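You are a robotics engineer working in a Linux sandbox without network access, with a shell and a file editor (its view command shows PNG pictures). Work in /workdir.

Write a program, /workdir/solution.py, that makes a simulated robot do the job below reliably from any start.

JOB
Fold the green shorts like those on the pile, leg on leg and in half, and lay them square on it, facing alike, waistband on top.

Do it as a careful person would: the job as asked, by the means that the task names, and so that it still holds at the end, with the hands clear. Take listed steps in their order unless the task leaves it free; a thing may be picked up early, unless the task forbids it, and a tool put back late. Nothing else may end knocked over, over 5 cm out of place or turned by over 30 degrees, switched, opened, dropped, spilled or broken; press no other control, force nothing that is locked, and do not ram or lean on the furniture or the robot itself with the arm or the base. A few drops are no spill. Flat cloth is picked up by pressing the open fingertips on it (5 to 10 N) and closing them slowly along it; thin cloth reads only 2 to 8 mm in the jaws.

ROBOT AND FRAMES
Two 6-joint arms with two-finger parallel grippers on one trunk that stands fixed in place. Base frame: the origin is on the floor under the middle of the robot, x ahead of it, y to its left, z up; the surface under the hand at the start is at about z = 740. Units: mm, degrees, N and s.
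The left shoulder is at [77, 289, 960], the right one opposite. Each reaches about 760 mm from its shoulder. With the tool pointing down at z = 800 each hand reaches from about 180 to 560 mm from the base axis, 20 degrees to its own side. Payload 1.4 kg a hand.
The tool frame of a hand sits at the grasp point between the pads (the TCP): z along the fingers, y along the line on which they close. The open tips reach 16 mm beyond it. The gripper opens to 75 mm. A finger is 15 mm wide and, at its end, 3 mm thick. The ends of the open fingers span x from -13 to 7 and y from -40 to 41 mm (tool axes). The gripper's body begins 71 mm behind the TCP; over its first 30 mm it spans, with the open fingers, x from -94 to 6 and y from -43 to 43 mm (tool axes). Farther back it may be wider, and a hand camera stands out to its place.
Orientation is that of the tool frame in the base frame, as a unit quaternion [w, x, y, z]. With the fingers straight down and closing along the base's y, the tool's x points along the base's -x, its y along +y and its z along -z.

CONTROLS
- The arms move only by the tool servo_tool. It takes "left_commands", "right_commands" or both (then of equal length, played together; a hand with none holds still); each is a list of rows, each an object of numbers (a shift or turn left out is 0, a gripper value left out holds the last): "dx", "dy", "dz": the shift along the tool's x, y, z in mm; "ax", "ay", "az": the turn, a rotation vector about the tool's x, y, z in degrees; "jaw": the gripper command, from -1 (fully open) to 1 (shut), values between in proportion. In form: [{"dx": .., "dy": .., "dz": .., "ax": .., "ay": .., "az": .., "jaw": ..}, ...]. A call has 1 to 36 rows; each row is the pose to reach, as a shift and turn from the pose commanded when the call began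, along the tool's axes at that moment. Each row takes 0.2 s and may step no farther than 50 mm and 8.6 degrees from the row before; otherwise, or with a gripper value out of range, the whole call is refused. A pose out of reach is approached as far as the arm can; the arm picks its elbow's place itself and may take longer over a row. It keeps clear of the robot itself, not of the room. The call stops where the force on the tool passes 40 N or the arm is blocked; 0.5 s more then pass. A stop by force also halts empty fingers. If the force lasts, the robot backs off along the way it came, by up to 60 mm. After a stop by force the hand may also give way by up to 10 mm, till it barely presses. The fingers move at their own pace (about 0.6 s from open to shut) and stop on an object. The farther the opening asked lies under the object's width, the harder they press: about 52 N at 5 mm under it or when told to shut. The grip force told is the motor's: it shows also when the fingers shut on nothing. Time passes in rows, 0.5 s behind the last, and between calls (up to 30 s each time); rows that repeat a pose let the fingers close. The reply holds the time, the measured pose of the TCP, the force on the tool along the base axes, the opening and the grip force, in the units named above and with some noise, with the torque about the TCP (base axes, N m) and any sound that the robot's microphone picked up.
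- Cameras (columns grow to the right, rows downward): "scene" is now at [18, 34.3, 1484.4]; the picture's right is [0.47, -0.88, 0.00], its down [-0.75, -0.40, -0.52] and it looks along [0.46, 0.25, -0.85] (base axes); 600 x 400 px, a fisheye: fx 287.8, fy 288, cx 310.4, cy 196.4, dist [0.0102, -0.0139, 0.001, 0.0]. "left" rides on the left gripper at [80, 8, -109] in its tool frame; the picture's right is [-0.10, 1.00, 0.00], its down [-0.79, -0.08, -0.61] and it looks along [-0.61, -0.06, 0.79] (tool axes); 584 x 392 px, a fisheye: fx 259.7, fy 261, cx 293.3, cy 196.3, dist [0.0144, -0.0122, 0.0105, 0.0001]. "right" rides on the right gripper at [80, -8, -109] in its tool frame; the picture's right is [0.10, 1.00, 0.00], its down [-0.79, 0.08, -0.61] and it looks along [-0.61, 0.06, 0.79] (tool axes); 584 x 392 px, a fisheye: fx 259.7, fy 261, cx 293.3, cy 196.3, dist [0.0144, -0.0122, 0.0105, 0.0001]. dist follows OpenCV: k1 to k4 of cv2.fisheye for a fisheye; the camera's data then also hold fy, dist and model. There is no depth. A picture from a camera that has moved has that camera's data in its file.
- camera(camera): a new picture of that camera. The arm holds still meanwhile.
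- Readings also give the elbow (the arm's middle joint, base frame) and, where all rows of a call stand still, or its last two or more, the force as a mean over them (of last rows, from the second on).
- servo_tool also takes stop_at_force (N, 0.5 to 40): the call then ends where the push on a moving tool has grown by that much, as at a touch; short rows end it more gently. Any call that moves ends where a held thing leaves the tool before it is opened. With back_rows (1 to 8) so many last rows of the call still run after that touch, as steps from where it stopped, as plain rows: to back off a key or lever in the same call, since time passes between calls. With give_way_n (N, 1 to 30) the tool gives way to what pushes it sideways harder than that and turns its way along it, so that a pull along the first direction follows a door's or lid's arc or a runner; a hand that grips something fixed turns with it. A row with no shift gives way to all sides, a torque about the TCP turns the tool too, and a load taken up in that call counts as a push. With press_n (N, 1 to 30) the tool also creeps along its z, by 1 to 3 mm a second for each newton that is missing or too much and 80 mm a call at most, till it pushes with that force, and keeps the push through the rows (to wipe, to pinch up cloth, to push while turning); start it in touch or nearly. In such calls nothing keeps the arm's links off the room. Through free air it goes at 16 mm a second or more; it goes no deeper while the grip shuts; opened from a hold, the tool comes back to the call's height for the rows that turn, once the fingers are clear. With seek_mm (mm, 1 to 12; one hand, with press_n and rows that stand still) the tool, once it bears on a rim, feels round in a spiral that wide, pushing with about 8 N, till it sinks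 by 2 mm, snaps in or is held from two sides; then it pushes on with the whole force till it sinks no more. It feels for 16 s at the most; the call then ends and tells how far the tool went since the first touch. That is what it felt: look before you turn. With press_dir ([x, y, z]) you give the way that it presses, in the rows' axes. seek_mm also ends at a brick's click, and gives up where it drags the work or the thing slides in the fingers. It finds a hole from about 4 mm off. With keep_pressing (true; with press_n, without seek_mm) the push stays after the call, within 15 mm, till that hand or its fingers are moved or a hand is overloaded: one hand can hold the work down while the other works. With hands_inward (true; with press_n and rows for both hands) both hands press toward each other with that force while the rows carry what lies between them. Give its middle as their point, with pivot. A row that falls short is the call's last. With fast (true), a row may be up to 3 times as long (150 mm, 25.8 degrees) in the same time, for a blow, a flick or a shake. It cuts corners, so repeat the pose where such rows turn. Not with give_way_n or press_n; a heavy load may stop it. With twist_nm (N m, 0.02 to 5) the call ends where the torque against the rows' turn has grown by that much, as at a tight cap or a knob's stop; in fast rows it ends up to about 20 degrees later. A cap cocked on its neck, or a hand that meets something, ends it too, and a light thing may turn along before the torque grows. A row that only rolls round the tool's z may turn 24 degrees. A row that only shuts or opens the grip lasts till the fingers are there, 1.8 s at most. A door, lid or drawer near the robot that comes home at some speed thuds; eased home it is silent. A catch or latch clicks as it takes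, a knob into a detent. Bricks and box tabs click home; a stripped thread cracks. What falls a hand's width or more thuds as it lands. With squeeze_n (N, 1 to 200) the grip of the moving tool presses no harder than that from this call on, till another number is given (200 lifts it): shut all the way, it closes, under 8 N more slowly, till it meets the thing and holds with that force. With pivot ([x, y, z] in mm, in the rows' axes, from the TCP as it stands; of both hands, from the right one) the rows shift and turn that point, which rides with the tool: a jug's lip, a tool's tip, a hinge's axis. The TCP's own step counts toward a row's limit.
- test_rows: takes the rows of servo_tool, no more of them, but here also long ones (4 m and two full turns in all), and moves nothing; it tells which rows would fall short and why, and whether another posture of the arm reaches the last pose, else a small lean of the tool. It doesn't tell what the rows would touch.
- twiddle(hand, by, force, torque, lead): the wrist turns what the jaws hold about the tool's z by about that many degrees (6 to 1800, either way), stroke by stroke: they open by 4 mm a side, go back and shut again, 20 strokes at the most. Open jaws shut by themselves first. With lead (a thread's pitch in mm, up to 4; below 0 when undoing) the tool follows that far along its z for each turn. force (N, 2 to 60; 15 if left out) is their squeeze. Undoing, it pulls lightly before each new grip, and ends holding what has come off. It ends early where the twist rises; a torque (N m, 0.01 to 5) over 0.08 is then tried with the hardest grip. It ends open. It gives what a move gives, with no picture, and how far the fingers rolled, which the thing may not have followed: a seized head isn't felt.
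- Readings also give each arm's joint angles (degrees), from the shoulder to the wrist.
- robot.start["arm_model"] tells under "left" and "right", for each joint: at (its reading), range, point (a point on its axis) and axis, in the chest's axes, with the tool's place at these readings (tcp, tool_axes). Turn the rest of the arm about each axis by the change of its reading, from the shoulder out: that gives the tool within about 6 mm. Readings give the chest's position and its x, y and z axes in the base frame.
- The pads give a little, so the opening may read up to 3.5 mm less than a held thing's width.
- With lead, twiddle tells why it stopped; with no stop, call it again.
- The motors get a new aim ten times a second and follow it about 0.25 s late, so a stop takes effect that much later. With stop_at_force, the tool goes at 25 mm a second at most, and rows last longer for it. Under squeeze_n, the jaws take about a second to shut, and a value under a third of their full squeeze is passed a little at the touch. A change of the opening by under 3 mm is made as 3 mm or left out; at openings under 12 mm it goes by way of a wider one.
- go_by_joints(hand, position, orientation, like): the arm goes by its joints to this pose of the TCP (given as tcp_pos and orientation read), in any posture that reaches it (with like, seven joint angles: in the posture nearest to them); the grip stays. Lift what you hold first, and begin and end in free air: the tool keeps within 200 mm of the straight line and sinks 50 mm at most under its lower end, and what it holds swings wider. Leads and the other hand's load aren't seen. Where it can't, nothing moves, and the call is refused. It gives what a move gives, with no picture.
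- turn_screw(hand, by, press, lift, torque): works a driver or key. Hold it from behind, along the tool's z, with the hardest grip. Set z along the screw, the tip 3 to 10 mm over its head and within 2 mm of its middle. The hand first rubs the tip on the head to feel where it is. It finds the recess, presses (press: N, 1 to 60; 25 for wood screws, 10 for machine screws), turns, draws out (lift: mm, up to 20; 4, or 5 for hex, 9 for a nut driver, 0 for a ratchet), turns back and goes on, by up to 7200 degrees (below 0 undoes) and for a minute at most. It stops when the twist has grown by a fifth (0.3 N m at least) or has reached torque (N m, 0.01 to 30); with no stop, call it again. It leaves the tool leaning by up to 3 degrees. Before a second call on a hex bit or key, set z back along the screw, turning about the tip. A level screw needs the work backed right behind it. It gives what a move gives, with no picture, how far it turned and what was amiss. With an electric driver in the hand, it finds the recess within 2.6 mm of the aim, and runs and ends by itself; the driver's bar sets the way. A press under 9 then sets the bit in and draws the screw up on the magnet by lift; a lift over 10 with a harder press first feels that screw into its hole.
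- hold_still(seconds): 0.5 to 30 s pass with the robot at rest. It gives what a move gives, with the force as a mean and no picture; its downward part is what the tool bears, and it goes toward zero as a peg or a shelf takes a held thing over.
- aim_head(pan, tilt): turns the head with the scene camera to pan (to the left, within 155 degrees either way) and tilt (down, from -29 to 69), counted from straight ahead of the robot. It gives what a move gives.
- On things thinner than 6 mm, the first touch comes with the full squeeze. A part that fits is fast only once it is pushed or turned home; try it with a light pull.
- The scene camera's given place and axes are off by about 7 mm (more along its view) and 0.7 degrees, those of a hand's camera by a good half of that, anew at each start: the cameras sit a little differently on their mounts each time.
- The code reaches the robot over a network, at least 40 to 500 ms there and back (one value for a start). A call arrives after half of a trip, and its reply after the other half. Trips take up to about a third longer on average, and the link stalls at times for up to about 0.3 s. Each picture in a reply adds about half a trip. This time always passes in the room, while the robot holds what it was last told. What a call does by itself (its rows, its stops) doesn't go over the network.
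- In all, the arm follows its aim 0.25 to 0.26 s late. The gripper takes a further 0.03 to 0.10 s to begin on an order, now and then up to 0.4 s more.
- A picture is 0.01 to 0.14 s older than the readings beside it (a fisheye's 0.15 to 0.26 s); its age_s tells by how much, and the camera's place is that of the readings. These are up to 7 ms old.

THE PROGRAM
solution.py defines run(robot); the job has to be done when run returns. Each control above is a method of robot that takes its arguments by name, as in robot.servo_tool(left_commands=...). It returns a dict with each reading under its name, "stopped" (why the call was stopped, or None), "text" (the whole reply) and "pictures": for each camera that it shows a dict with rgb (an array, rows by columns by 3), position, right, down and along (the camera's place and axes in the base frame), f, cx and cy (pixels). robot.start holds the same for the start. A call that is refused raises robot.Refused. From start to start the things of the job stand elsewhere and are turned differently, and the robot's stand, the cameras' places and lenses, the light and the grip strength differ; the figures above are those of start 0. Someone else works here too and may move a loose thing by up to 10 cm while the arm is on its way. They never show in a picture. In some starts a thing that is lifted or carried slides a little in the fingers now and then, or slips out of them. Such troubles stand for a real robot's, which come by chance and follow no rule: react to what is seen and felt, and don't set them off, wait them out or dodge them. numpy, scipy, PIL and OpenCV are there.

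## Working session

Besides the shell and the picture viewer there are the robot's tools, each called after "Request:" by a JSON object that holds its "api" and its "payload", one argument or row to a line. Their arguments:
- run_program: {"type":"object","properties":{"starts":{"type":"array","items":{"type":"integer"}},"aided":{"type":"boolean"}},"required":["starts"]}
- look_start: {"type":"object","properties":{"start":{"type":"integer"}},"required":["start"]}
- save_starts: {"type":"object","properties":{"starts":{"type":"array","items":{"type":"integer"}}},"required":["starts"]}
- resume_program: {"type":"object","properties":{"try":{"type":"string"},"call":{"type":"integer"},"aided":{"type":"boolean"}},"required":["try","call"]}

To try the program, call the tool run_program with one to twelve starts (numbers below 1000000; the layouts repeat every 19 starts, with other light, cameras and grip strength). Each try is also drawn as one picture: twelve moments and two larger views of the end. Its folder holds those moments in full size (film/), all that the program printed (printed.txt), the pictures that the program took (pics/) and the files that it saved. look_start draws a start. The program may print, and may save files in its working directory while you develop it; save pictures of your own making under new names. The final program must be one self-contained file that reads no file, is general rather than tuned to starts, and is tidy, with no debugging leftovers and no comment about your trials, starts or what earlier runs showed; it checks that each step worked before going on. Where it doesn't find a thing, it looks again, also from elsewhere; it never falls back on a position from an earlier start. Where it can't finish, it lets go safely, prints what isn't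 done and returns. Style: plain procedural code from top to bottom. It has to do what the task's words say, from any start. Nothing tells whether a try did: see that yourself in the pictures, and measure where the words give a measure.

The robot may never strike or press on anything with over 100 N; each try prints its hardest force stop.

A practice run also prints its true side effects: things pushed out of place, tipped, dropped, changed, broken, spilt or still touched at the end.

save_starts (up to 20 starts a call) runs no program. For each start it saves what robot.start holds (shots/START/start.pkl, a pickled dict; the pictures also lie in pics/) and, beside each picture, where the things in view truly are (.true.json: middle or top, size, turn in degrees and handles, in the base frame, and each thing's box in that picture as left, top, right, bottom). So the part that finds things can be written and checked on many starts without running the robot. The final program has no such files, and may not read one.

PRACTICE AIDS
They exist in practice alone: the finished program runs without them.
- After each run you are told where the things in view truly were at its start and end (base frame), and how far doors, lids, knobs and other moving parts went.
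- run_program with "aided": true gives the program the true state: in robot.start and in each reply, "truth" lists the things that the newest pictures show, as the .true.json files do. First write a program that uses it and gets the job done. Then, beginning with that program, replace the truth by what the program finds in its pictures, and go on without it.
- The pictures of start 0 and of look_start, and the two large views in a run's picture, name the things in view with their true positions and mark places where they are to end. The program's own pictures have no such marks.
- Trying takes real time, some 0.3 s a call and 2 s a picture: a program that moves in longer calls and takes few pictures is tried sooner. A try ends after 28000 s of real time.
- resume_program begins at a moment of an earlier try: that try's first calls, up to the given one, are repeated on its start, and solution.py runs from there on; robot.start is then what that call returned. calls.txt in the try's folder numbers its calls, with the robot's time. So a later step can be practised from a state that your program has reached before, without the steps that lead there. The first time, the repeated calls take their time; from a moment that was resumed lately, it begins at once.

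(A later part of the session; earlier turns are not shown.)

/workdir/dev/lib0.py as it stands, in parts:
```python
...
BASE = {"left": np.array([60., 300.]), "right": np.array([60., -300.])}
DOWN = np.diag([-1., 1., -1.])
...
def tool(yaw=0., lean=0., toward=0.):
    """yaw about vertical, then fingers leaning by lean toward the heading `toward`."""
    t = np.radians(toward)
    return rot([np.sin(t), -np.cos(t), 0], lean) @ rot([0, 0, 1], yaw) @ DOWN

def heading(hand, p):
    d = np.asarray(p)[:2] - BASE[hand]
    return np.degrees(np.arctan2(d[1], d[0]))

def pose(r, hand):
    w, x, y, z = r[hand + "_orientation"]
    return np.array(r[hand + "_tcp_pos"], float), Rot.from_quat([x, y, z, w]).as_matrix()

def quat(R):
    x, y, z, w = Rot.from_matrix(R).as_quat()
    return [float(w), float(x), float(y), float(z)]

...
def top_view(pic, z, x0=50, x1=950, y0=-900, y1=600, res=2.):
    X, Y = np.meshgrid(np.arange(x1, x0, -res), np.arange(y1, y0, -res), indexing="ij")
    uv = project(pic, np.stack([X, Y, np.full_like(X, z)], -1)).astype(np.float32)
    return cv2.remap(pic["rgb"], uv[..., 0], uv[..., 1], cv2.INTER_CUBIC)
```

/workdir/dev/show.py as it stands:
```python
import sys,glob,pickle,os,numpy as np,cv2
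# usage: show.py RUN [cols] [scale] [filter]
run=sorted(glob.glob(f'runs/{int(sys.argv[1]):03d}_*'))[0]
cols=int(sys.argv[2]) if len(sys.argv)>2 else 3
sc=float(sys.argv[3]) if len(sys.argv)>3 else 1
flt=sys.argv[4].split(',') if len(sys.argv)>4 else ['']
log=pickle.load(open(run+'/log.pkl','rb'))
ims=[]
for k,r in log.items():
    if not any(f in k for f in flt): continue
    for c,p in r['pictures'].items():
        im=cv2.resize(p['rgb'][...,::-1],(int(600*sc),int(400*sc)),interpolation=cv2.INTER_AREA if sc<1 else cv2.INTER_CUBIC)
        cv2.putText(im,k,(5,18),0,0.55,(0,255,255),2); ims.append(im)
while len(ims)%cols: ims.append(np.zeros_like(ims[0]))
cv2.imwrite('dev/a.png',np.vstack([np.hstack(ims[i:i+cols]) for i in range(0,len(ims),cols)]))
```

```bash
cd /workdir && cat > dev/v2.py <<'E'
import sys; sys.path.insert(0,'dev')
from lib0 import *
ims=[]
for s in [1,2,3,5,7,8,9,10,11,12,13,14]:
    log=pickle.load(open(f'runs/008_start{s}/log.pkl','rb'))
    im=top_view(log['p-15_50_scene']['pictures']['scene'],742,0,1050,-1100,700,4)
    for x in (200,400,600,800,1000): cv2.line(im,(0,int((1050-x)/4)),(10,int((1050-x)/4)),(255,0,0),1)
    for y in range(-1000,700,200): cv2.line(im,(int((700-y)/4),0),(int((700-y)/4),10 if y else 25),(255,0,0),1)
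    for b in BASE.values(): cv2.circle(im,(int((700-b[1])/4),int((1050-b[0])/4)),int(650/4),(0,0,255),1)
    cv2.putText(im,str(s),(15,30),0,0.7,(255,255,0),2); ims.append(im)
cv2.imwrite('dev/a.png',np.vstack([np.hstack(ims[i:i+3]) for i in range(0,12,3)])[...,::-1])
E
python3 dev/v2.py
```

```text
(no output)
```

View /workdir/dev/a.png

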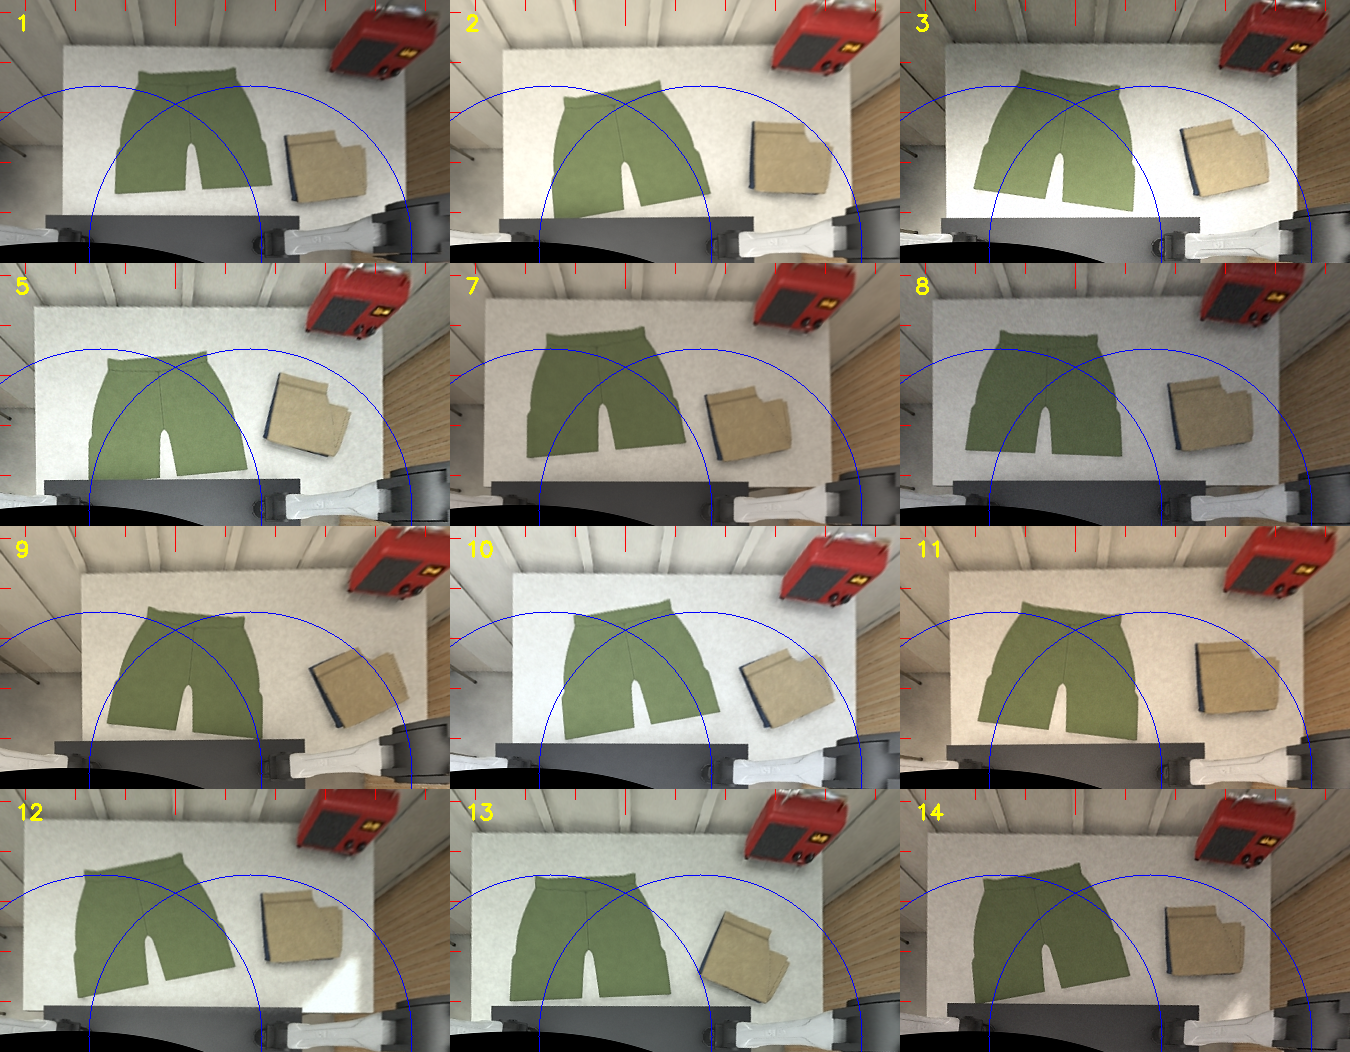

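```bash
cd /workdir && cat > dev/lib1.py <<'E'

UP = np.array([0., 0., 1.])
TABLE = 740.
HANDS = ("left", "right")
LIMITS = np.array([[-148, 173], [-88, 118], [16, 175], [-88, 88], [2, 178], [-118, 118]], float)
STIFF = np.array([80, 80, 80, 10, 10, 10]) * 1000.

def arm(hand, p, R):
    """joint angles, points on the axes, axes"""
    W = np.asarray(p, float) - 166.3 * R[:, 2] - 44 * R[:, 0]
    az = np.arctan2(W[1] - BASE[hand][1], W[0] - BASE[hand][0])
    u, v = np.array([np.cos(az), np.sin(az), 0]), np.array([-np.sin(az), np.cos(az), 0])
    z = R[:, 2]
    lean = np.arctan2(z @ u, -z[2])
    d = np.sin(lean) * u - np.cos(lean) * UP
    J = W - 74 * d
    rho, h = (J[:2] - BASE[hand]) @ u[:2] - 20, J[2] - 960
    L = np.hypot(rho, h)
    if L > 516 or L < 40:
        return None
    q2 = 90 - np.degrees(np.arctan2(h, rho) + np.arccos(np.clip((264**2 + L**2 - 252.24**2) / (2 * 264 * L), -1, 1)))
    q3 = 193.76 - np.degrees(np.arccos(np.clip((264**2 + 252.24**2 - L**2) / (2 * 264 * 252.24), -1, 1)))
    q4 = 180 - np.degrees(lean) - q2 - q3
    q5 = 90 + np.degrees(np.arcsin(np.clip(z @ v, -1, 1)))
    x0 = np.cross(v, d)
    q6 = -np.degrees(np.arctan2(R[:, 0] @ np.cross(z, x0), R[:, 0] @ x0))
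    foot = np.array([*BASE[hand], 960.])
    sh = foot + 20 * u
    el = sh + 264 * (np.sin(np.radians(q2)) * u + np.cos(np.radians(q2)) * UP)
    return (np.array([np.degrees(az) * (-1 if hand == "left" else 1), q2, q3, q4, q5, q6]),
            np.array([foot, sh, el, J, W, W]), np.array([UP, v, v, v, x0, z]))

def ik(hand, p, R):
    a = arm(hand, p, R)
    return None if a is None else a[0]

def margin(hand, p, R):
    q = ik(hand, p, R)
    return -99 if q is None else float(np.minimum(q - LIMITS[:, 0], LIMITS[:, 1] - q).min())

def at_tip(tip, R):
    return np.asarray(tip, float) - 16 * R[:, 2], R

def loaded(hand, pR, force):
    """command that makes the tips at pose pR push with `force`"""
    p, R = pR
    _, pts, ax = arm(hand, p, R)
    give = np.einsum("ij,ij->i", ax, np.cross(p + 16 * R[:, 2] - pts, force)) / STIFF
    return p + give @ np.cross(ax, p - pts), Rot.from_rotvec(give @ ax).as_matrix() @ R

def easy(hand, tip, yaw, toward=None, least=0):
    toward = heading(hand, tip) if toward is None else toward
    for lean in range(least, 100, 2):
        x = at_tip(tip, tool(yaw, lean, toward))
        q = ik(hand, *x)
        if q is not None and margin(hand, *x) > 5 and q[2] > 40:
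            return x
    print("  !! no lean for", hand, tip, yaw)
    return at_tip(tip, tool(yaw, 45, toward))

def unit(deg):
    return np.array([np.cos(np.radians(deg)), np.sin(np.radians(deg)), 0.])

S = {"aim": {}}
LOG = {}

def note(r):
    S["r"] = r
    return r

def tip_of(hand):
    p, R = pose(S["r"], hand)
    return p + 16 * R[:, 2]

def brief(r, hand):
    p, R = pose(r, hand)
    return f"{hand} tip={(p + 16 * R[:, 2]).round(1)} lean={np.degrees(np.arccos(-R[2,2])):.0f} F={r[hand+'_force']} w={r[hand+'_width']} g={r[hand+'_grip_force']} t={r['clock']} {r['stopped'] or ''}"

def snap(name, *cams):
    for cam in cams:
        r = S["robot"].camera(camera=cam)
        r["reading"] = {k: v for k, v in S["r"].items() if k not in ("pictures", "text")}
        LOG[name + "_" + cam] = r
        for t in r.get("truth", []):
            S["truth"][t["name"]] = t
            if t["name"].startswith("green") and cam == cams[0]:
                print("  TRUTH", name, {k: np.array(v).astype(int).tolist() for k, v in t.items() if k in ("own_corners", "neck", "top_z", "centre")})
    pickle.dump(LOG, open("log.pkl", "wb"))
    return r

def move(step=30., turn=7., jaw=None, rows_min=1, **k):
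    """k: left=[(p, R), ...], right=[...], other options of servo_tool. jaw: width or (from, to)"""
    ways = {h: k.pop(h) for h in HANDS if h in k}
    ways = {h: [S["aim"][h]] + [(np.asarray(p, float), R) for p, R in w] for h, w in ways.items()}
    dense = {h: [] for h in ways}
    for i in range(len(next(iter(ways.values()))) - 1):
        n = rows_min
        for w in ways.values():
            n = max(n, int(np.ceil(np.linalg.norm(w[i + 1][0] - w[i][0]) / step)),
                    int(np.ceil(np.degrees(Rot.from_matrix(w[i][1].T @ w[i + 1][1]).magnitude()) / turn)))
        for h, w in ways.items():
            rv = Rot.from_matrix(w[i][1].T @ w[i + 1][1]).as_rotvec()
            dense[h] += [(w[i][0] + (w[i + 1][0] - w[i][0]) * f, w[i][1] @ Rot.from_rotvec(rv * f).as_matrix()) for f in np.arange(1, n + 1) / n]
    for h in dense:
        m = [margin(h, *x) for x in dense[h]]
        if min(m) < 0:
            print("  !! out of reach", h, np.round(m))
    N = len(next(iter(dense.values())))
    jaws = None if jaw is None else np.linspace(*jaw, N + 1)[1:] if isinstance(jaw, tuple) else np.full(N, jaw)
    for a in range(0, N, 36):
        cmds = {}
        for h in ways:
            p0, R0 = S["aim"][h]
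            rows = []
            for i, (p, R) in enumerate(dense[h][a:a + 36]):
                d = R0.T @ (p - p0); rv = Rot.from_matrix(R0.T @ R).as_rotvec(degrees=True)
                row = dict(zip(("dx", "dy", "dz", "ax", "ay", "az"), map(float, [*d, *rv])))
                if jaw is not None:
                    row["jaw"] = jaw_of(jaws[a + i])
                rows.append(row)
            cmds[h + "_commands"] = rows
            S["aim"][h] = dense[h][a:a + 36][-1]
        t = time.time()
        r = note(S["robot"].servo_tool(**cmds, **k))
        for h in ways:
            print("move", brief(r, h), "err", (pose(r, h)[0] - S["aim"][h][0]).round(1), f"[{time.time()-t:.0f}s]")
        if r["stopped"]:
            for h in ways:
                S["aim"][h] = pose(r, h)
            break
    S["calls"] = S.get("calls", 0) + 1
    pickle.dump(S["aim"], open(f"aim_{r['clock']}.pkl", "wb"))
    return r

def go(hand, p, R, **k):
    r = note(S["robot"].go_by_joints(hand=hand, position=[float(v) for v in p], orientation=quat(R), **k))
    S["aim"][hand] = (np.asarray(p, float), R)
    print("go", brief(r, hand))
    return r

def jaw_of(width):
    return float(np.clip(1 - 2 * width / 75, -1, 1))

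def begin(robot):
    S["robot"] = robot
    note(robot.start)
    S["truth"] = {t["name"]: t for t in robot.start.get("truth", [])}
    np.set_printoptions(suppress=True, precision=1)
    if robot.start.get("clock", 0) == 0:
        for h in HANDS:
            S["aim"][h] = (pose(robot.start, h)[0] + 6 * UP, DOWN)

def raised(x, dz):
    return x[0] + dz * UP, x[1]

def park():
    move(left=[at_tip((330, 330, 940), tool(5)), at_tip((220, 540, 950), tool(55))],
         right=[at_tip((330, -330, 940), tool(-5)), at_tip((180, -540, 950), tool(-60))], step=48, turn=8)

def true_pose():
    c = np.array(S["truth"]["green shorts"]["own_corners"]); c[:, 2] = TABLE
    hem, waist = (c[0] + c[1]) / 2, (c[2] + c[3]) / 2
    th = np.degrees(np.arctan2(*(waist - hem)[1::-1]))
    return hem + 207 * unit(th), th, c
E
cat > dev/e3.py <<'E'

def slide(K0, th0, K1, th1, spots, force=6):
    def at(f, F=0, dz=0):
        K, th = K0 + (K1 - K0) * f, th0 + (th1 - th0) * f
        out = {}
        for h, (a, l) in spots.items():
            tip = K + a * unit(th) + l * unit(th + 90)
            out[h] = raised(loaded(h, easy(h, tip + 2 * UP, th - 10), -F * UP), dz)
        return out
    move(**{h: [x] for h, x in at(0, 0, 35).items()}, step=45, jaw=0)
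    move(**{h: [x] for h, x in at(0, force).items()}, step=15)
    w = [at(f, force) for f in np.linspace(0, 1, 7)[1:]]
    move(**{h: [x[h] for x in w] for h in spots}, step=25)
    move(**{h: [at(1)[h], at(1, 0, 40)[h]] for h in spots}, step=25)

def pinch(spec, width=50, force=7):
    """spec: hand -> (tip, yaw, shift during closing)"""
    x = {h: easy(h, t + 2 * UP, yaw, yaw) for h, (t, yaw, s) in spec.items()}
    move(**{h: [raised(x[h], 30)] for h in x}, step=45, jaw=width)
    move(**{h: [loaded(h, x[h], -force * UP)] for h in x}, step=15)
    snap("press" + "".join(x), *x)
    x = {h: (x[h][0] + spec[h][2], x[h][1]) for h in x}
    move(**{h: [loaded(h, x[h], -force * UP)] for h in x}, rows_min=8, jaw=(width, 0))
    snap("pinch" + "".join(x), *x)

def run(robot):
    begin(robot)
    robot.aim_head(pan=0, tilt=58)
    K, th, c = true_pose()
    slide(K, th, np.array([540, 20, TABLE]), 35, {"left": (-90, 200), "right": (-10, -190)})
    move(left=[easy("left", (380, 380, 860), 20)], right=[easy("right", (420, -250, 860), 20)], step=45)
    snap("slid", "scene")
    K, th, c = true_pose()
    print(K, th)
    hem = c[0] + 32 * unit(th - 45)
    waist = c[3] + 25 * unit(th - 180) + 27 * unit(th - 90)
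    move(left=[easy("left", waist + 80 * UP, th - 20, th - 20)], right=[easy("right", (300, 0, 860), 70)], step=45)
    pinch({"right": (hem, 85, 20 * unit(-5)), "left": (waist, th - 20, 20 * unit(th - 110))})
    snap("pinched", "scene")
E
cat dev/lib0.py dev/lib1.py dev/e3.py > solution.py
```

```text
(no output)
```

Request:
{"api": "run_program", "payload": {
  "starts": [0],
  "aided": true
}}

```text
start 0: the program ran to its end; ended at 23 s after 16 calls; force stops 0; side effects: porch shorts is still touched; picture: runs/009_start0/film.png
truly, at the start (base frame, mm): green shorts middle [463.0, 15.0, 743.0], its own corners (two of the hem, then the upper outer ends) [[242.0, 344.0, 746.0], [209.0, -289.0, 746.0], [694.0, -196.0, 747.0], [714.0, 197.0, 751.0]], the middle of its top edge [705.0, 2.0, 742.0], 100% lying open; folded beige shorts middle [399.0, -588.0, 764.0], turned -78.0 degrees; folded blue shorts middle [394.0, -583.0, 748.0], turned -81.0 degrees
truly, at the end (base frame, mm): green shorts middle [557.0, 14.0, 744.0], its own corners (two of the hem, then the upper outer ends) [[202.0, 212.0, 743.0], [574.0, -363.0, 742.0], [836.0, -77.0, 745.0], [680.0, 244.0, 744.0]], the middle of its top edge [760.0, 106.0, 742.0], 93% lying open
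3.9] [2s]
move left tip=[358.7 215.3 739.5] lean=1 F=[0.1, -0.5, 10.7] w=0.0 g=30.1 t=4.9  err [ 6.9 -5.8  6.1] [14s]
move right tip=[ 410.9 -169.9  741.6] lean=1 F=[-3.7, -1.1, 8.5] w=0.0 g=40.7 t=4.9  err [ 3.2  6.6 12.2] [14s]
move left tip=[351.1 142.4 740.2] lean=2 F=[-0.8, 2.2, 10.3] w=0.0 g=29.9 t=8.1  err [2.9 4.4 8.6] [57s]
move right tip=[ 628.8 -139.3  747. ] lean=25 F=[0.0, -0.6, 8.0] w=0.0 g=40.0 t=8.1  err [15.2  8.6 42. ] [57s]
move left tip=[348.9 134.7 765.5] lean=0 F=[0.1, -0.2, -0.4] w=0.0 g=30.1 t=9.7  err [ -2.6   2.5 -16.5] [29s]
move right tip=[ 635.2 -137.9  761.9] lean=27 F=[4.3, 2.0, -1.2] w=0.0 g=40.0 t=9.7  err [ -5.2   3.3 -19.9] [29s]
move left tip=[385.4 379.5 851.1] lean=1 F=[-1.3, -0.8, 1.2] w=0.0 g=30.1 t=11.7  err [ 5.1 -0.4 -8.9] [14s]
move right tip=[ 421.2 -247.8  846.5] lean=1 F=[3.5, 0.5, -0.8] w=0.0 g=40.5 t=11.7  err [  1.2   1.9 -13.5] [14s]
  TRUTH slid {'centre': [550, 10, 744], 'top_z': 786, 'own_corners': [[193, 206, 744], [574, -363, 742], [821, -89, 745], [682, 274, 750]], 'neck': [753, 94, 742]}
[571.2   8.7 740. ] 24.923063939432552
move left tip=[675.1 236.1 821.9] lean=35 F=[-5.8, 1.3, -1.3] w=0.0 g=30.0 t=14.5  err [ 4.2 -2.4  1.7] [4s]
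move right tip=[302.2   0.1 857.9] lean=2 F=[-1.7, -2.6, 0.3] w=0.0 g=40.1 t=14.5  err [ 2.  -0.4 -2.1] [4s]
move left tip=[674.6 235.1 791.5] lean=34 F=[-1.6, -0.1, 0.2] w=49.9 g=0.0 t=16.2  err [ 3.5 -3.6 19.2] [2s]
move right tip=[259.5 111.6 810. ] lean=7 F=[-1.3, -3.6, 0.2] w=49.7 g=0.1 t=16.2  err [ 36.2 -82.5  38.1] [2s]
move left tip=[662.3 235.9 749.6] lean=30 F=[-5.3, 1.0, 8.4] w=49.9 g=0.1 t=18.2  err [26.4 -5.7 54.4] [11s]
move right tip=[251.  100.7 758.2] lean=4 F=[-0.1, -0.9, 1.1] w=49.7 g=0.0 t=18.2  err [ 33.1 -78.2  43.7] [11s]
  TRUTH pressrightleft {'centre': [551, 10, 744], 'top_z': 787, 'own_corners': [[194, 206, 744], [574, -363, 742], [823, -88, 745], [684, 274, 748]], 'neck': [754, 95, 742]}
move left tip=[666.5 222.1 749.6] lean=31 F=[-4.8, 1.7, 8.2] w=4.7 g=52.3 t=21.5  err [28.4 -0.8 54.6] [36s]
move right tip=[266.1  95.6 752.6] lean=4 F=[-1.7, -3.4, 1.3] w=0.0 g=40.5 t=21.5  err [ 28.8 -81.8  38.6] [36s]
  TRUTH pinchrightleft {'centre': [557, 14, 744], 'top_z': 787, 'own_corners': [[202, 212, 743], [574, -363, 742], [836, -77, 745], [680, 244, 744]], 'neck': [760, 106, 742]}
  TRUTH pinched {'centre': [557, 14, 744], 'top_z': 787, 'own_corners': [[202, 212, 743], [574, -363, 742], [836, -77, 745], [680, 244, 744]], 'neck': [760, 106, 742]}
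```

```bash
cd /workdir; python3 dev/show.py 9; head -14 runs/009*/printed.txt
```

```text
move left tip=[359.4 214.7 771. ] lean=1 F=[-0.3, 0.3, 1.4] w=0.0 g=29.9 t=3.3  err [ 5.5 -5.6 -6. ] [2s]
move right tip=[ 405.6 -168.9  773.1] lean=1 F=[-2.9, 0.2, 0.3] w=0.0 g=39.9 t=3.3  err [-6.   4.2 -3.9] [2s]
move left tip=[358.7 215.3 739.5] lean=1 F=[0.1, -0.5, 10.7] w=0.0 g=30.1 t=4.9  err [ 6.9 -5.8  6.1] [14s]
move right tip=[ 410.9 -169.9  741.6] lean=1 F=[-3.7, -1.1, 8.5] w=0.0 g=40.7 t=4.9  err [ 3.2  6.6 12.2] [14s]
move left tip=[351.1 142.4 740.2] lean=2 F=[-0.8, 2.2, 10.3] w=0.0 g=29.9 t=8.1  err [2.9 4.4 8.6] [57s]
move right tip=[ 628.8 -139.3  747. ] lean=25 F=[0.0, -0.6, 8.0] w=0.0 g=40.0 t=8.1  err [15.2  8.6 42. ] [57s]
move left tip=[348.9 134.7 765.5] lean=0 F=[0.1, -0.2, -0.4] w=0.0 g=30.1 t=9.7  err [ -2.6   2.5 -16.5] [29s]
move right tip=[ 635.2 -137.9  761.9] lean=27 F=[4.3, 2.0, -1.2] w=0.0 g=40.0 t=9.7  err [ -5.2   3.3 -19.9] [29s]
move left tip=[385.4 379.5 851.1] lean=1 F=[-1.3, -0.8, 1.2] w=0.0 g=30.1 t=11.7  err [ 5.1 -0.4 -8.9] [14s]
move right tip=[ 421.2 -247.8  846.5] lean=1 F=[3.5, 0.5, -0.8] w=0.0 g=40.5 t=11.7  err [  1.2   1.9 -13.5] [14s]
  TRUTH slid {'centre': [550, 10, 744], 'top_z': 786, 'own_corners': [[193, 206, 744], [574, -363, 742], [821, -89, 745], [682, 274, 750]], 'neck': [753, 94, 742]}
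[571.2   8.7 740. ] 24.923063939432552
move left tip=[675.1 236.1 821.9] lean=35 F=[-5.8, 1.3, -1.3] w=0.0 g=30.0 t=14.5  err [ 4.2 -2.4  1.7] [4s]
move right tip=[302.2   0.1 857.9] lean=2 F=[-1.7, -2.6, 0.3] w=0.0 g=40.1 t=14.5  err [ 2.  -0.4 -2.1] [4s]
```

View /workdir/dev/a.png

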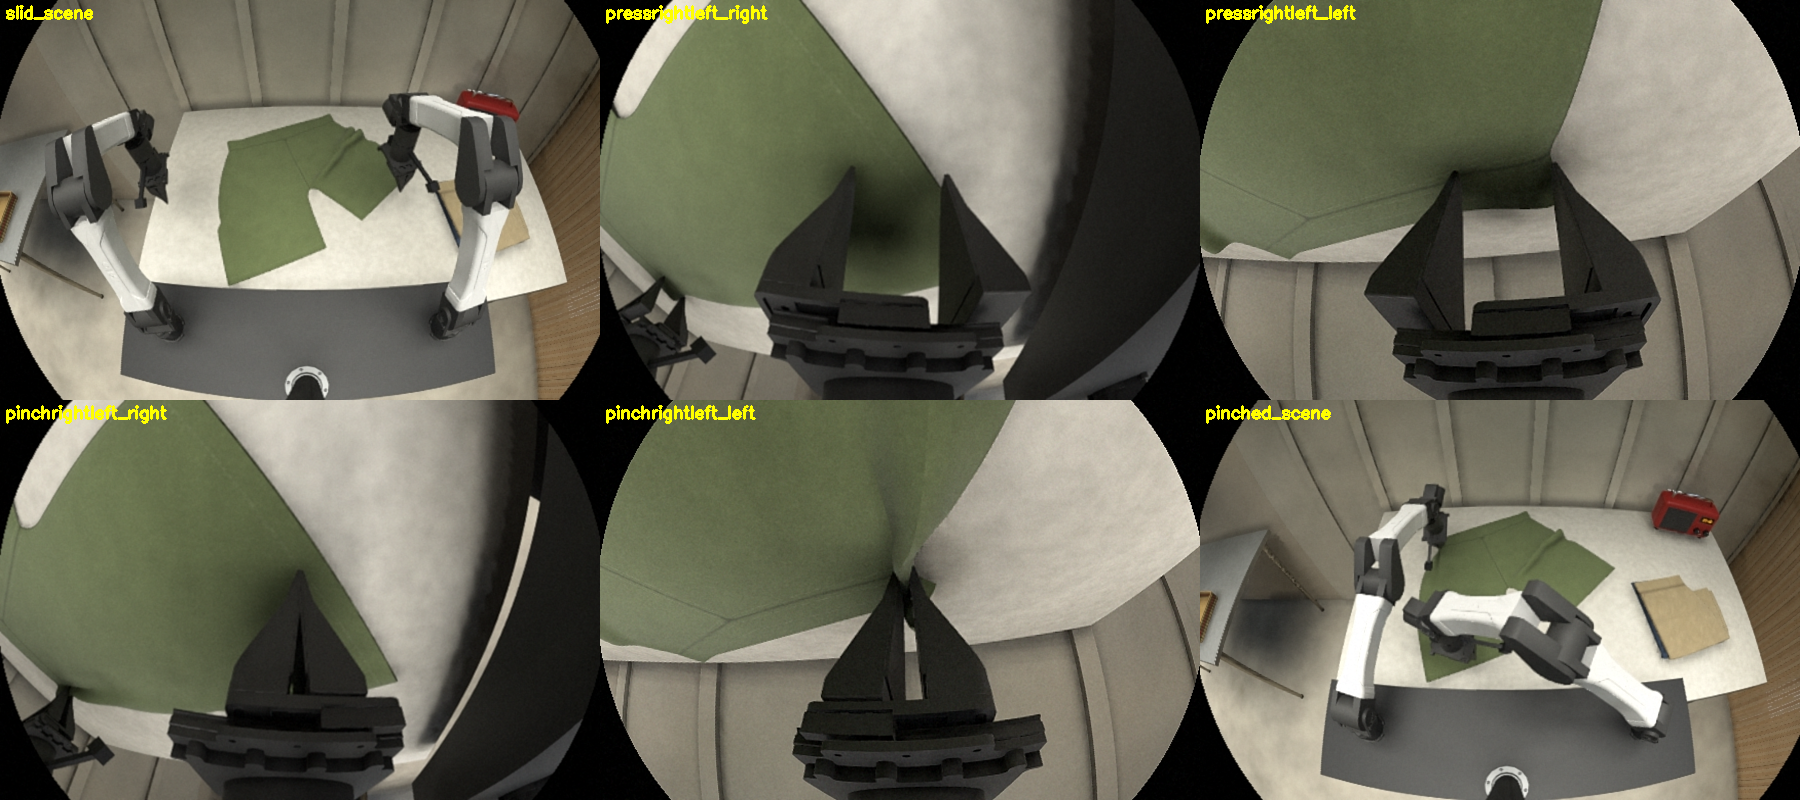

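```bash
cd /workdir && cat > dev/e4.py <<'E'

def rel(h, xs):
    p0, R0 = S["aim"][h]
    return [dict(zip(("dx", "dy", "dz", "ax", "ay", "az"), map(float, [*(R0.T @ (p - p0)), *Rot.from_matrix(R0.T @ R).as_rotvec(degrees=True)]))) for p, R in xs]

def test(label, **k):
    t = time.time()
    try:
        r = S["robot"].test_rows(**{h + "_commands": rel(h, xs) for h, xs in k.items()})
        print(label, "::", r["text"][:420].replace("\n", " | "), [x for x in r if x not in ("text", "pictures", "truth", "stopped")], f"[{time.time()-t:.1f}]")
    except S["robot"].Refused as e:
        print(label, "refused", e)

def run(robot):
    begin(robot)
    robot.aim_head(pan=0, tilt=58)
    move(left=[at_tip((330, 330, 940), tool(5)), at_tip((180, 560, 950), tool(60))], right=[at_tip((330, -100, 900), tool(30)), at_tip((300, 0, 860), tool(70))], step=48)
    for y, yaw, lean, toward in ((300, 90, 32, 90), (300, 75, 32, 75), (300, 105, 36, 105), (150, 90, 0, 90), (-220, 0, 0, 0), (-220, 90, 0, 0), (-220, 45, 0, 0), (-220, 0, 30, 180), (-220, -45, 0, 0)):
        test(f"y={y} yaw={yaw} lean={lean}", right=[at_tip((x, y, 742), tool(yaw, lean, toward)) for x in range(300, 139, -10)])
    move(right=[at_tip((330, -60, 800), tool(100, 40, 130))], step=48)
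    snap("a", "right")
    move(right=[at_tip((300, -480, 830), tool(60, 30, 150))], step=48)
    snap("b", "right")
E
cat dev/lib0.py dev/lib1.py dev/e4.py > solution.py
```

```text
(no output)
```

Request:
{"api": "run_program", "payload": {
  "starts": [0],
  "aided": true
}}

```text
start 0: the program ran to its end; ended at 14 s after 15 calls; force stops 0; side effects: none; picture: runs/010_start0/film.png
truly, at the start (base frame, mm): green shorts middle [463.0, 15.0, 743.0], its own corners (two of the hem, then the upper outer ends) [[242.0, 344.0, 746.0], [209.0, -289.0, 746.0], [694.0, -196.0, 747.0], [714.0, 197.0, 751.0]], the middle of its top edge [705.0, 2.0, 742.0], 100% lying open; folded beige shorts middle [399.0, -588.0, 764.0], turned -78.0 degrees; folded blue shorts middle [394.0, -583.0, 748.0], turned -81.0 degrees
truly, at the end (base frame, mm): green shorts middle [463.0, 15.0, 743.0], its own corners (two of the hem, then the upper outer ends) [[242.0, 344.0, 746.0], [209.0, -289.0, 746.0], [694.0, -196.0, 747.0], [714.0, 197.0, 751.0]], the middle of its top edge [705.0, 2.0, 742.0], 100% lying open; folded beige shorts middle [399.0, -588.0, 764.0], turned -78.0 degrees; folded blue shorts middle [394.0, -583.0, 748.0], turned -81.0 degrees
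e from here) ['right hand would fall short'] [0.8]
y=300 yaw=75 lean=32 :: right hand would fall short: row 1, 2, 3, 8, 9, 10, 11, 12, 13, 14, 15, 16, 17 (row 1: the arm is stretched; short by 21.0 mm and 2.0 degrees; no clear posture reaches the last pose from here) ['right hand would fall short'] [2.2]
y=300 yaw=105 lean=36 :: right hand would fall short: row 1, 2, 3, 4, 8, 9, 10, 11, 12, 13, 14, 15, 16, 17 (row 1: the arm is stretched; short by 32.0 mm and 5.0 degrees; no clear posture reaches the last pose from here) ['right hand would fall short'] [0.8]
y=150 yaw=90 lean=0 :: right hand would fall short: row 1, 2, 9, 10, 11, 12, 13, 14, 15, 16, 17 (row 1: the arm can't take that pose from this posture; short by 20.0 mm and 2.0 degrees; no clear posture reaches the last pose from here) ['right hand would fall short'] [0.7]
y=-220 yaw=0 lean=0 :: right hand would fall short: row 7, 8, 9, 10, 11, 12, 13, 14, 15, 16, 17 (row 7: the arm would meet the robot's body; short by 13.0 mm and 0.0 degrees; no clear posture reaches the last pose from here) ['right hand would fall short'] [0.7]
y=-220 yaw=90 lean=0 :: right hand would fall short: row 9, 10, 11, 12, 13, 14, 15, 16, 17 (row 9: the arm would meet the robot's body; short by 6.0 mm and 0.0 degrees; no clear posture reaches the last pose from here) ['right hand would fall short'] [0.7]
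y=-220 yaw=45 lean=0 :: right hand would fall short: row 9, 10, 11, 12, 13, 14, 15, 16, 17 (row 9: the arm would meet the robot's body; short by 7.0 mm and 0.0 degrees; no clear posture reaches the last pose from here) ['right hand would fall short'] [0.7]
y=-220 yaw=0 lean=30 :: every row is in reach ['every row is in reach'] [0.5]
y=-220 yaw=-45 lean=0 :: right hand would fall short: row 8, 9, 10, 11, 12, 13, 14, 15, 16, 17 (row 8: the arm would meet the robot's body; short by 7.0 mm and 0.0 degrees; no clear posture reaches the last pose from here) ['right hand would fall short'] [0.7]
move right tip=[333.4 -58.1 797.8] lean=40 F=[-1.9, 0.1, 0.4] w=74.9 g=0.0 t=9.9  err [ 3.2  1.8 -2.2] [3s]
  TRUTH a {'centre': [463, 15, 743], 'top_z': 758, 'own_corners': [[242, 344, 746], [209, -289, 746], [694, -196, 747], [714, 197, 751]], 'neck': [705, 2, 742]}
move right tip=[ 306.9 -477.   819.6] lean=29 F=[-1.9, 1.5, 0.7] w=74.9 g=0.2 t=13.1  err [  6.6   2.8 -10.3] [3s]
  TRUTH b {'centre': [463, 15, 743], 'top_z': 758, 'own_corners': [[242, 344, 746], [209, -289, 746], [694, -196, 747], [714, 197, 751]], 'neck': [705, 2, 742]}
```

```bash
cd /workdir; python3 dev/show.py 10 2; head -9 runs/010*/printed.txt
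```

```text
move left tip=[185.9 561.6 935.1] lean=1 F=[-1.6, -1.9, -0.7] w=74.9 g=0.1 t=4.9  err [  5.7   1.7 -14.9] [5s]
move right tip=[297.7  -1.5 859.6] lean=1 F=[-2.2, -1.4, -0.3] w=74.9 g=0.1 t=4.9  err [-2.3 -1.8 -0.4] [5s]
y=300 yaw=90 lean=32 :: right hand would fall short: row 1, 2, 3, 4, 9, 10, 11, 12, 13, 14, 15, 16, 17 (row 1: the arm is stretched; short by 34.0 mm and 4.0 degrees; no clear posture reaches the last pose from here) ['right hand would fall short'] [0.8]
y=300 yaw=75 lean=32 :: right hand would fall short: row 1, 2, 3, 8, 9, 10, 11, 12, 13, 14, 15, 16, 17 (row 1: the arm is stretched; short by 21.0 mm and 2.0 degrees; no clear posture reaches the last pose from here) ['right hand would fall short'] [2.2]
y=300 yaw=105 lean=36 :: right hand would fall short: row 1, 2, 3, 4, 8, 9, 10, 11, 12, 13, 14, 15, 16, 17 (row 1: the arm is stretched; short by 32.0 mm and 5.0 degrees; no clear posture reaches the last pose from here) ['right hand would fall short'] [0.8]
y=150 yaw=90 lean=0 :: right hand would fall short: row 1, 2, 9, 10, 11, 12, 13, 14, 15, 16, 17 (row 1: the arm can't take that pose from this posture; short by 20.0 mm and 2.0 degrees; no clear posture reaches the last pose from here) ['right hand would fall short'] [0.7]
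y=-220 yaw=0 lean=0 :: right hand would fall short: row 7, 8, 9, 10, 11, 12, 13, 14, 15, 16, 17 (row 7: the arm would meet the robot's body; short by 13.0 mm and 0.0 degrees; no clear posture reaches the last pose from here) ['right hand would fall short'] [0.7]
y=-220 yaw=90 lean=0 :: right hand would fall short: row 9, 10, 11, 12, 13, 14, 15, 16, 17 (row 9: the arm would meet the robot's body; short by 6.0 mm and 0.0 degrees; no clear posture reaches the last pose from here) ['right hand would fall short'] [0.7]
y=-220 yaw=45 lean=0 :: right hand would fall short: row 9, 10, 11, 12, 13, 14, 15, 16, 17 (row 9: the arm would meet the robot's body; short by 7.0 mm and 0.0 degrees; no clear posture reaches the last pose from here) ['right hand would fall short'] [0.7]
```

View /workdir/dev/a.png

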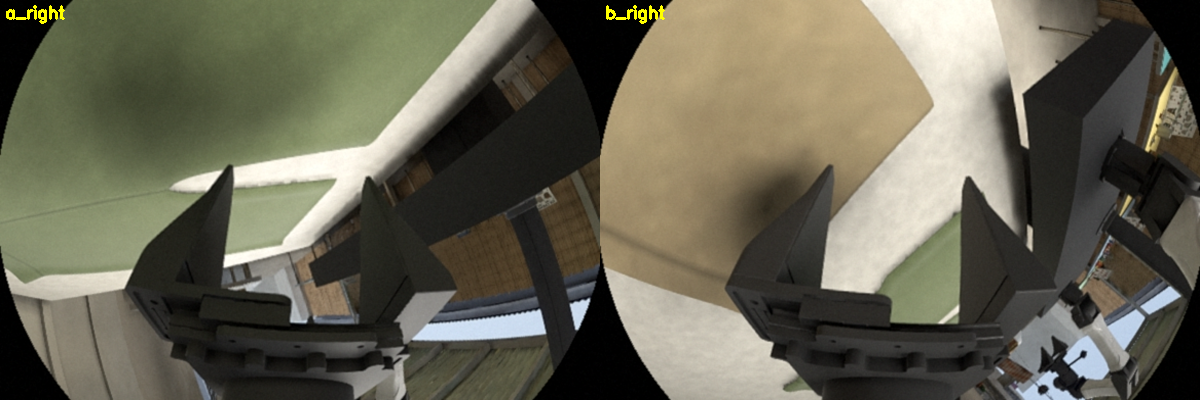

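```bash
cd /workdir && python3 - <<'E'
s=open('dev/lib1.py').read()
s=s.replace('''    S["calls"] = S.get("calls", 0) + 1
    pickle.dump(S["aim"], open(f"aim_{r['clock']}.pkl", "wb"))
''','''    S.setdefault("aims", {})[r["clock"]] = dict(S["aim"])
    pickle.dump(S["aims"], open("aims.pkl", "wb"))
''')
s=s.replace('''            S["aim"][h] = (pose(robot.start, h)[0] + 6 * UP, DOWN)
''','''            S["aim"][h] = (pose(robot.start, h)[0] + 6 * UP, DOWN)
    else:
        S["aim"] = {h: (np.array(p), np.array(R)) for h, (p, R) in AIM.items()}
''')
s+='''
def slide(K0, th0, K1, th1, spots, force=5):
    def at(f, F=0, dz=0):
        K, th = K0 + (K1 - K0) * f, th0 + (th1 - th0) * f
        out = {}
        for h, (a, l) in spots.items():
            tip = K + a * unit(th) + l * unit(th + 90)
            out[h] = raised(loaded(h, easy(h, tip + 2 * UP, th), -F * UP), dz)
        return out
    move(**{h: [x] for h, x in at(0, 0, 35).items()}, step=45, jaw=0)
    w = [at(f, force) for f in np.linspace(0, 1, 4)]
    move(**{h: [w[0][h]] + [x[h] for x in w] + [w[-1][h], at(1)[h], at(1, 0, 50)[h]] for h in spots}, step=25)

def pinch(spec, width=40, force=7, name="pinch"):
    """spec: hand -> (tip, yaw, shift during closing)"""
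    x = {h: easy(h, t + 2 * UP, yaw, yaw) for h, (t, yaw, s) in spec.items()}
    move(**{h: [raised(x[h], 30)] for h in x}, step=45, jaw=width)
    move(**{h: [loaded(h, x[h], -force * UP)] for h in x}, step=15)
    snap(name + "0", *x)
    x = {h: (x[h][0] + spec[h][2], x[h][1]) for h in x}
    move(**{h: [loaded(h, x[h], -force * UP)] for h in x}, rows_min=5, jaw=(width, 0))
    snap(name + "1", *x)
    return x
'''
open('dev/lib1.py','w').write(s)
E
cat > dev/mk.py <<'E'
# mk.py EXP [RUN CALL]: builds solution.py; with RUN and CALL, embeds the commanded poses at that call
import sys,glob,pickle,re
src=open('dev/lib0.py').read()+open('dev/lib1.py').read()
if len(sys.argv)>2:
    run=sorted(glob.glob(f'runs/{sys.argv[2]}*'))[0]
    t=[float(l.split()[1]) for l in open(run+'/calls.txt') if l.split()[0]==sys.argv[3]][0]
    aims=pickle.load(open(run+'/aims.pkl','rb'))
    k=max(c for c in aims if c<=t+0.11)
    print('aim of', k, 'for', t, run)
    src+='\nAIM = '+repr({h:(p.tolist(),R.tolist()) for h,(p,R) in aims[k].items()})+'\n'
open('solution.py','w').write(src+open(f'dev/{sys.argv[1]}.py').read())
E
cat > dev/e5.py <<'E'

def run(robot):
    begin(robot)
    robot.aim_head(pan=0, tilt=58)
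    K, th, c = true_pose()
    slide(K, th, np.array([412, 50, TABLE]), 0, {"left": (-70, 220), "right": (-70, -220)})
    move(left=[at_tip((330, 400, 880), tool(20)), at_tip((180, 560, 900), tool(60))], right=[at_tip((330, -100, 860), tool(30)), at_tip((280, 100, 840), tool(90, 20, 90))], step=48)
    snap("slid", "scene")
    K, th, c = true_pose()
    print(K, th)
    hem = c[0] + 32 * unit(th) + 25 * unit(th - 90)
    waist = c[3] + 35 * unit(th - 180) + 32 * unit(th - 90)
    x = pinch({"right": (hem, 90, 20 * unit(0))}, name="hem")["right"]
    move(right=[raised(x, 40), at_tip((290, 140, 850), tool(80, 35, 80))], left=[S["aim"]["left"], easy("left", (450, 420, 850), 10)], step=35)
    snap("half", "scene")
    move(left=[easy("left", waist + 60 * UP, 0, 0)], step=45)
    x = pinch({"left": (waist, 0, 20 * unit(-90))}, name="waist")
    snap("pinched", "scene")
E
python3 dev/mk.py e5
```

```text
(no output)
```

Request:
{"api": "run_program", "payload": {
  "starts": [0],
  "aided": true
}}

```text
start 0: the program ran to its end; ended at 30 s after 19 calls; force stops 0; side effects: porch shorts is still touched; picture: runs/011_start0/film.png
truly, at the start (base frame, mm): green shorts middle [463.0, 15.0, 743.0], its own corners (two of the hem, then the upper outer ends) [[242.0, 344.0, 746.0], [209.0, -289.0, 746.0], [694.0, -196.0, 747.0], [714.0, 197.0, 751.0]], the middle of its top edge [705.0, 2.0, 742.0], 100% lying open; folded beige shorts middle [399.0, -588.0, 764.0], turned -78.0 degrees; folded blue shorts middle [394.0, -583.0, 748.0], turned -81.0 degrees
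truly, at the end (base frame, mm): green shorts middle [454.0, 23.0, 750.0], its own corners (two of the hem, then the upper outer ends) [[271.0, 168.0, 798.0], [207.0, -270.0, 745.0], [688.0, -161.0, 745.0], [688.0, 212.0, 751.0]], the middle of its top edge [693.0, 36.0, 742.0], 81% lying open
-173.1  778.6] lean=1 F=[0.1, -0.3, -1.3] w=0.0 g=39.8 t=6.2  err [  0.2  -3.  -13.4] [38s]
move left tip=[180.8 559.9 885.6] lean=1 F=[-1.1, -2.0, -0.5] w=0.0 g=29.7 t=9.8  err [  0.5   0.1 -14.4] [7s]
move right tip=[280.   96.  840.3] lean=21 F=[-1.7, -2.8, 0.1] w=0.0 g=40.5 t=9.8  err [-0.2 -4.1  0.3] [7s]
  TRUTH slid {'centre': [454, 32, 742], 'top_z': 757, 'own_corners': [[227, 356, 743], [210, -279, 744], [687, -176, 746], [701, 218, 750]], 'neck': [694, 23, 742]}
[425.4  30.9 740. ] -2.1077261932218727
move right tip=[261.9 334.1 780.2] lean=46 F=[-2.0, -6.1, 0.7] w=40.0 g=0.1 t=12.4  err [3.5 4.  7.9] [3s]
move right tip=[262.7 338.  756.9] lean=45 F=[-2.0, -5.4, 11.8] w=40.0 g=0.2 t=14.6  err [15.6 46.6 75.2] [20s]
  TRUTH hem0 {'centre': [453, 36, 742], 'top_z': 757, 'own_corners': [[234, 370, 743], [210, -278, 745], [683, -173, 745], [701, 217, 750]], 'neck': [692, 25, 742]}
move right tip=[275.5 342.  756.9] lean=46 F=[-2.0, -4.7, 11.0] w=6.0 g=6.2 t=17.0  err [ 9.5 49.5 75.8] [30s]
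  TRUTH hem1 {'centre': [449, 42, 742], 'top_z': 757, 'own_corners': [[244, 366, 742], [210, -275, 745], [679, -166, 745], [696, 226, 750]], 'neck': [688, 32, 742]}
move left tip=[453.7 416.3 841.8] lean=2 F=[-4.7, -1.7, -0.6] w=0.0 g=30.4 t=20.9  err [ 3.3 -3.4 -8.2] [39s]
move right tip=[289.  147.4 841.4] lean=36 F=[1.4, 1.6, -0.8] w=6.0 g=5.2 t=20.9  err [-1.   7.1 -8.8] [39s]
  TRUTH half {'centre': [449, 23, 749], 'top_z': 841, 'own_corners': [[270, 168, 798], [210, -275, 745], [679, -166, 745], [691, 228, 751]], 'neck': [688, 33, 742]}
move left tip=[663.4 188.  798.7] lean=34 F=[-4.9, 1.4, 0.7] w=0.0 g=30.3 t=23.7  err [-1.5  1.2 -1.4] [16s]
move left tip=[668.8 187.3 771. ] lean=33 F=[-5.5, 1.3, 1.2] w=40.0 g=0.0 t=24.7  err [ 3.7  0.3 -1.2] [6s]
move left tip=[665.9 185.8 749.6] lean=31 F=[-1.7, 0.9, 11.7] w=39.8 g=0.1 t=26.7  err [35.1 -7.1 54.3] [12s]
  TRUTH waist0 {'centre': [450, 23, 749], 'top_z': 842, 'own_corners': [[270, 168, 798], [210, -274, 744], [679, -166, 745], [692, 227, 750]], 'neck': [689, 31, 742]}
move left tip=[669.  173.7 749.5] lean=32 F=[-4.9, 2.6, 11.4] w=7.0 g=15.5 t=28.9  err [37.7 -0.4 54.5] [15s]
  TRUTH waist1 {'centre': [454, 23, 750], 'top_z': 842, 'own_corners': [[271, 168, 798], [207, -270, 745], [688, -161, 745], [688, 212, 750]], 'neck': [693, 36, 742]}
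  TRUTH pinched {'centre': [454, 23, 750], 'top_z': 842, 'own_corners': [[271, 168, 798], [207, -270, 745], [688, -161, 745], [688, 212, 750]], 'neck': [693, 36, 742]}
```

```bash
cd /workdir; python3 dev/show.py 11 4 0.7; head -12 runs/011*/printed.txt; tail -1 runs/011*/calls.txt
```

```text
move left tip=[381.6 234.  773.4] lean=1 F=[-0.4, 0.2, 1.6] w=0.0 g=29.9 t=3.5  err [ 6.6 -5.2 -3.6] [3s]
move right tip=[ 352.5 -194.1  773.7] lean=2 F=[0.0, 0.9, 0.6] w=0.0 g=39.9 t=3.5  err [ 2.3  5.5 -3.3] [3s]
move left tip=[341.  260.4 779.9] lean=2 F=[1.6, -0.5, -1.3] w=0.0 g=30.2 t=6.2  err [ -0.9  -9.1 -12.1] [38s]
move right tip=[ 342.3 -173.1  778.6] lean=1 F=[0.1, -0.3, -1.3] w=0.0 g=39.8 t=6.2  err [  0.2  -3.  -13.4] [38s]
move left tip=[180.8 559.9 885.6] lean=1 F=[-1.1, -2.0, -0.5] w=0.0 g=29.7 t=9.8  err [  0.5   0.1 -14.4] [7s]
move right tip=[280.   96.  840.3] lean=21 F=[-1.7, -2.8, 0.1] w=0.0 g=40.5 t=9.8  err [-0.2 -4.1  0.3] [7s]
  TRUTH slid {'centre': [454, 32, 742], 'top_z': 757, 'own_corners': [[227, 356, 743], [210, -279, 744], [687, -176, 746], [701, 218, 750]], 'neck': [694, 23, 742]}
[425.4  30.9 740. ] -2.1077261932218727
move right tip=[261.9 334.1 780.2] lean=46 F=[-2.0, -6.1, 0.7] w=40.0 g=0.1 t=12.4  err [3.5 4.  7.9] [3s]
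move right tip=[262.7 338.  756.9] lean=45 F=[-2.0, -5.4, 11.8] w=40.0 g=0.2 t=14.6  err [15.6 46.6 75.2] [20s]
  TRUTH hem0 {'centre': [453, 36, 742], 'top_z': 757, 'own_corners': [[234, 370, 743], [210, -278, 745], [683, -173, 745], [701, 217, 750]], 'neck': [692, 25, 742]}
move right tip=[275.5 342.  756.9] lean=46 F=[-2.0, -4.7, 11.0] w=6.0 g=6.2 t=17.0  err [ 9.5 49.5 75.8] [30s]
19 29.7 s camera
```

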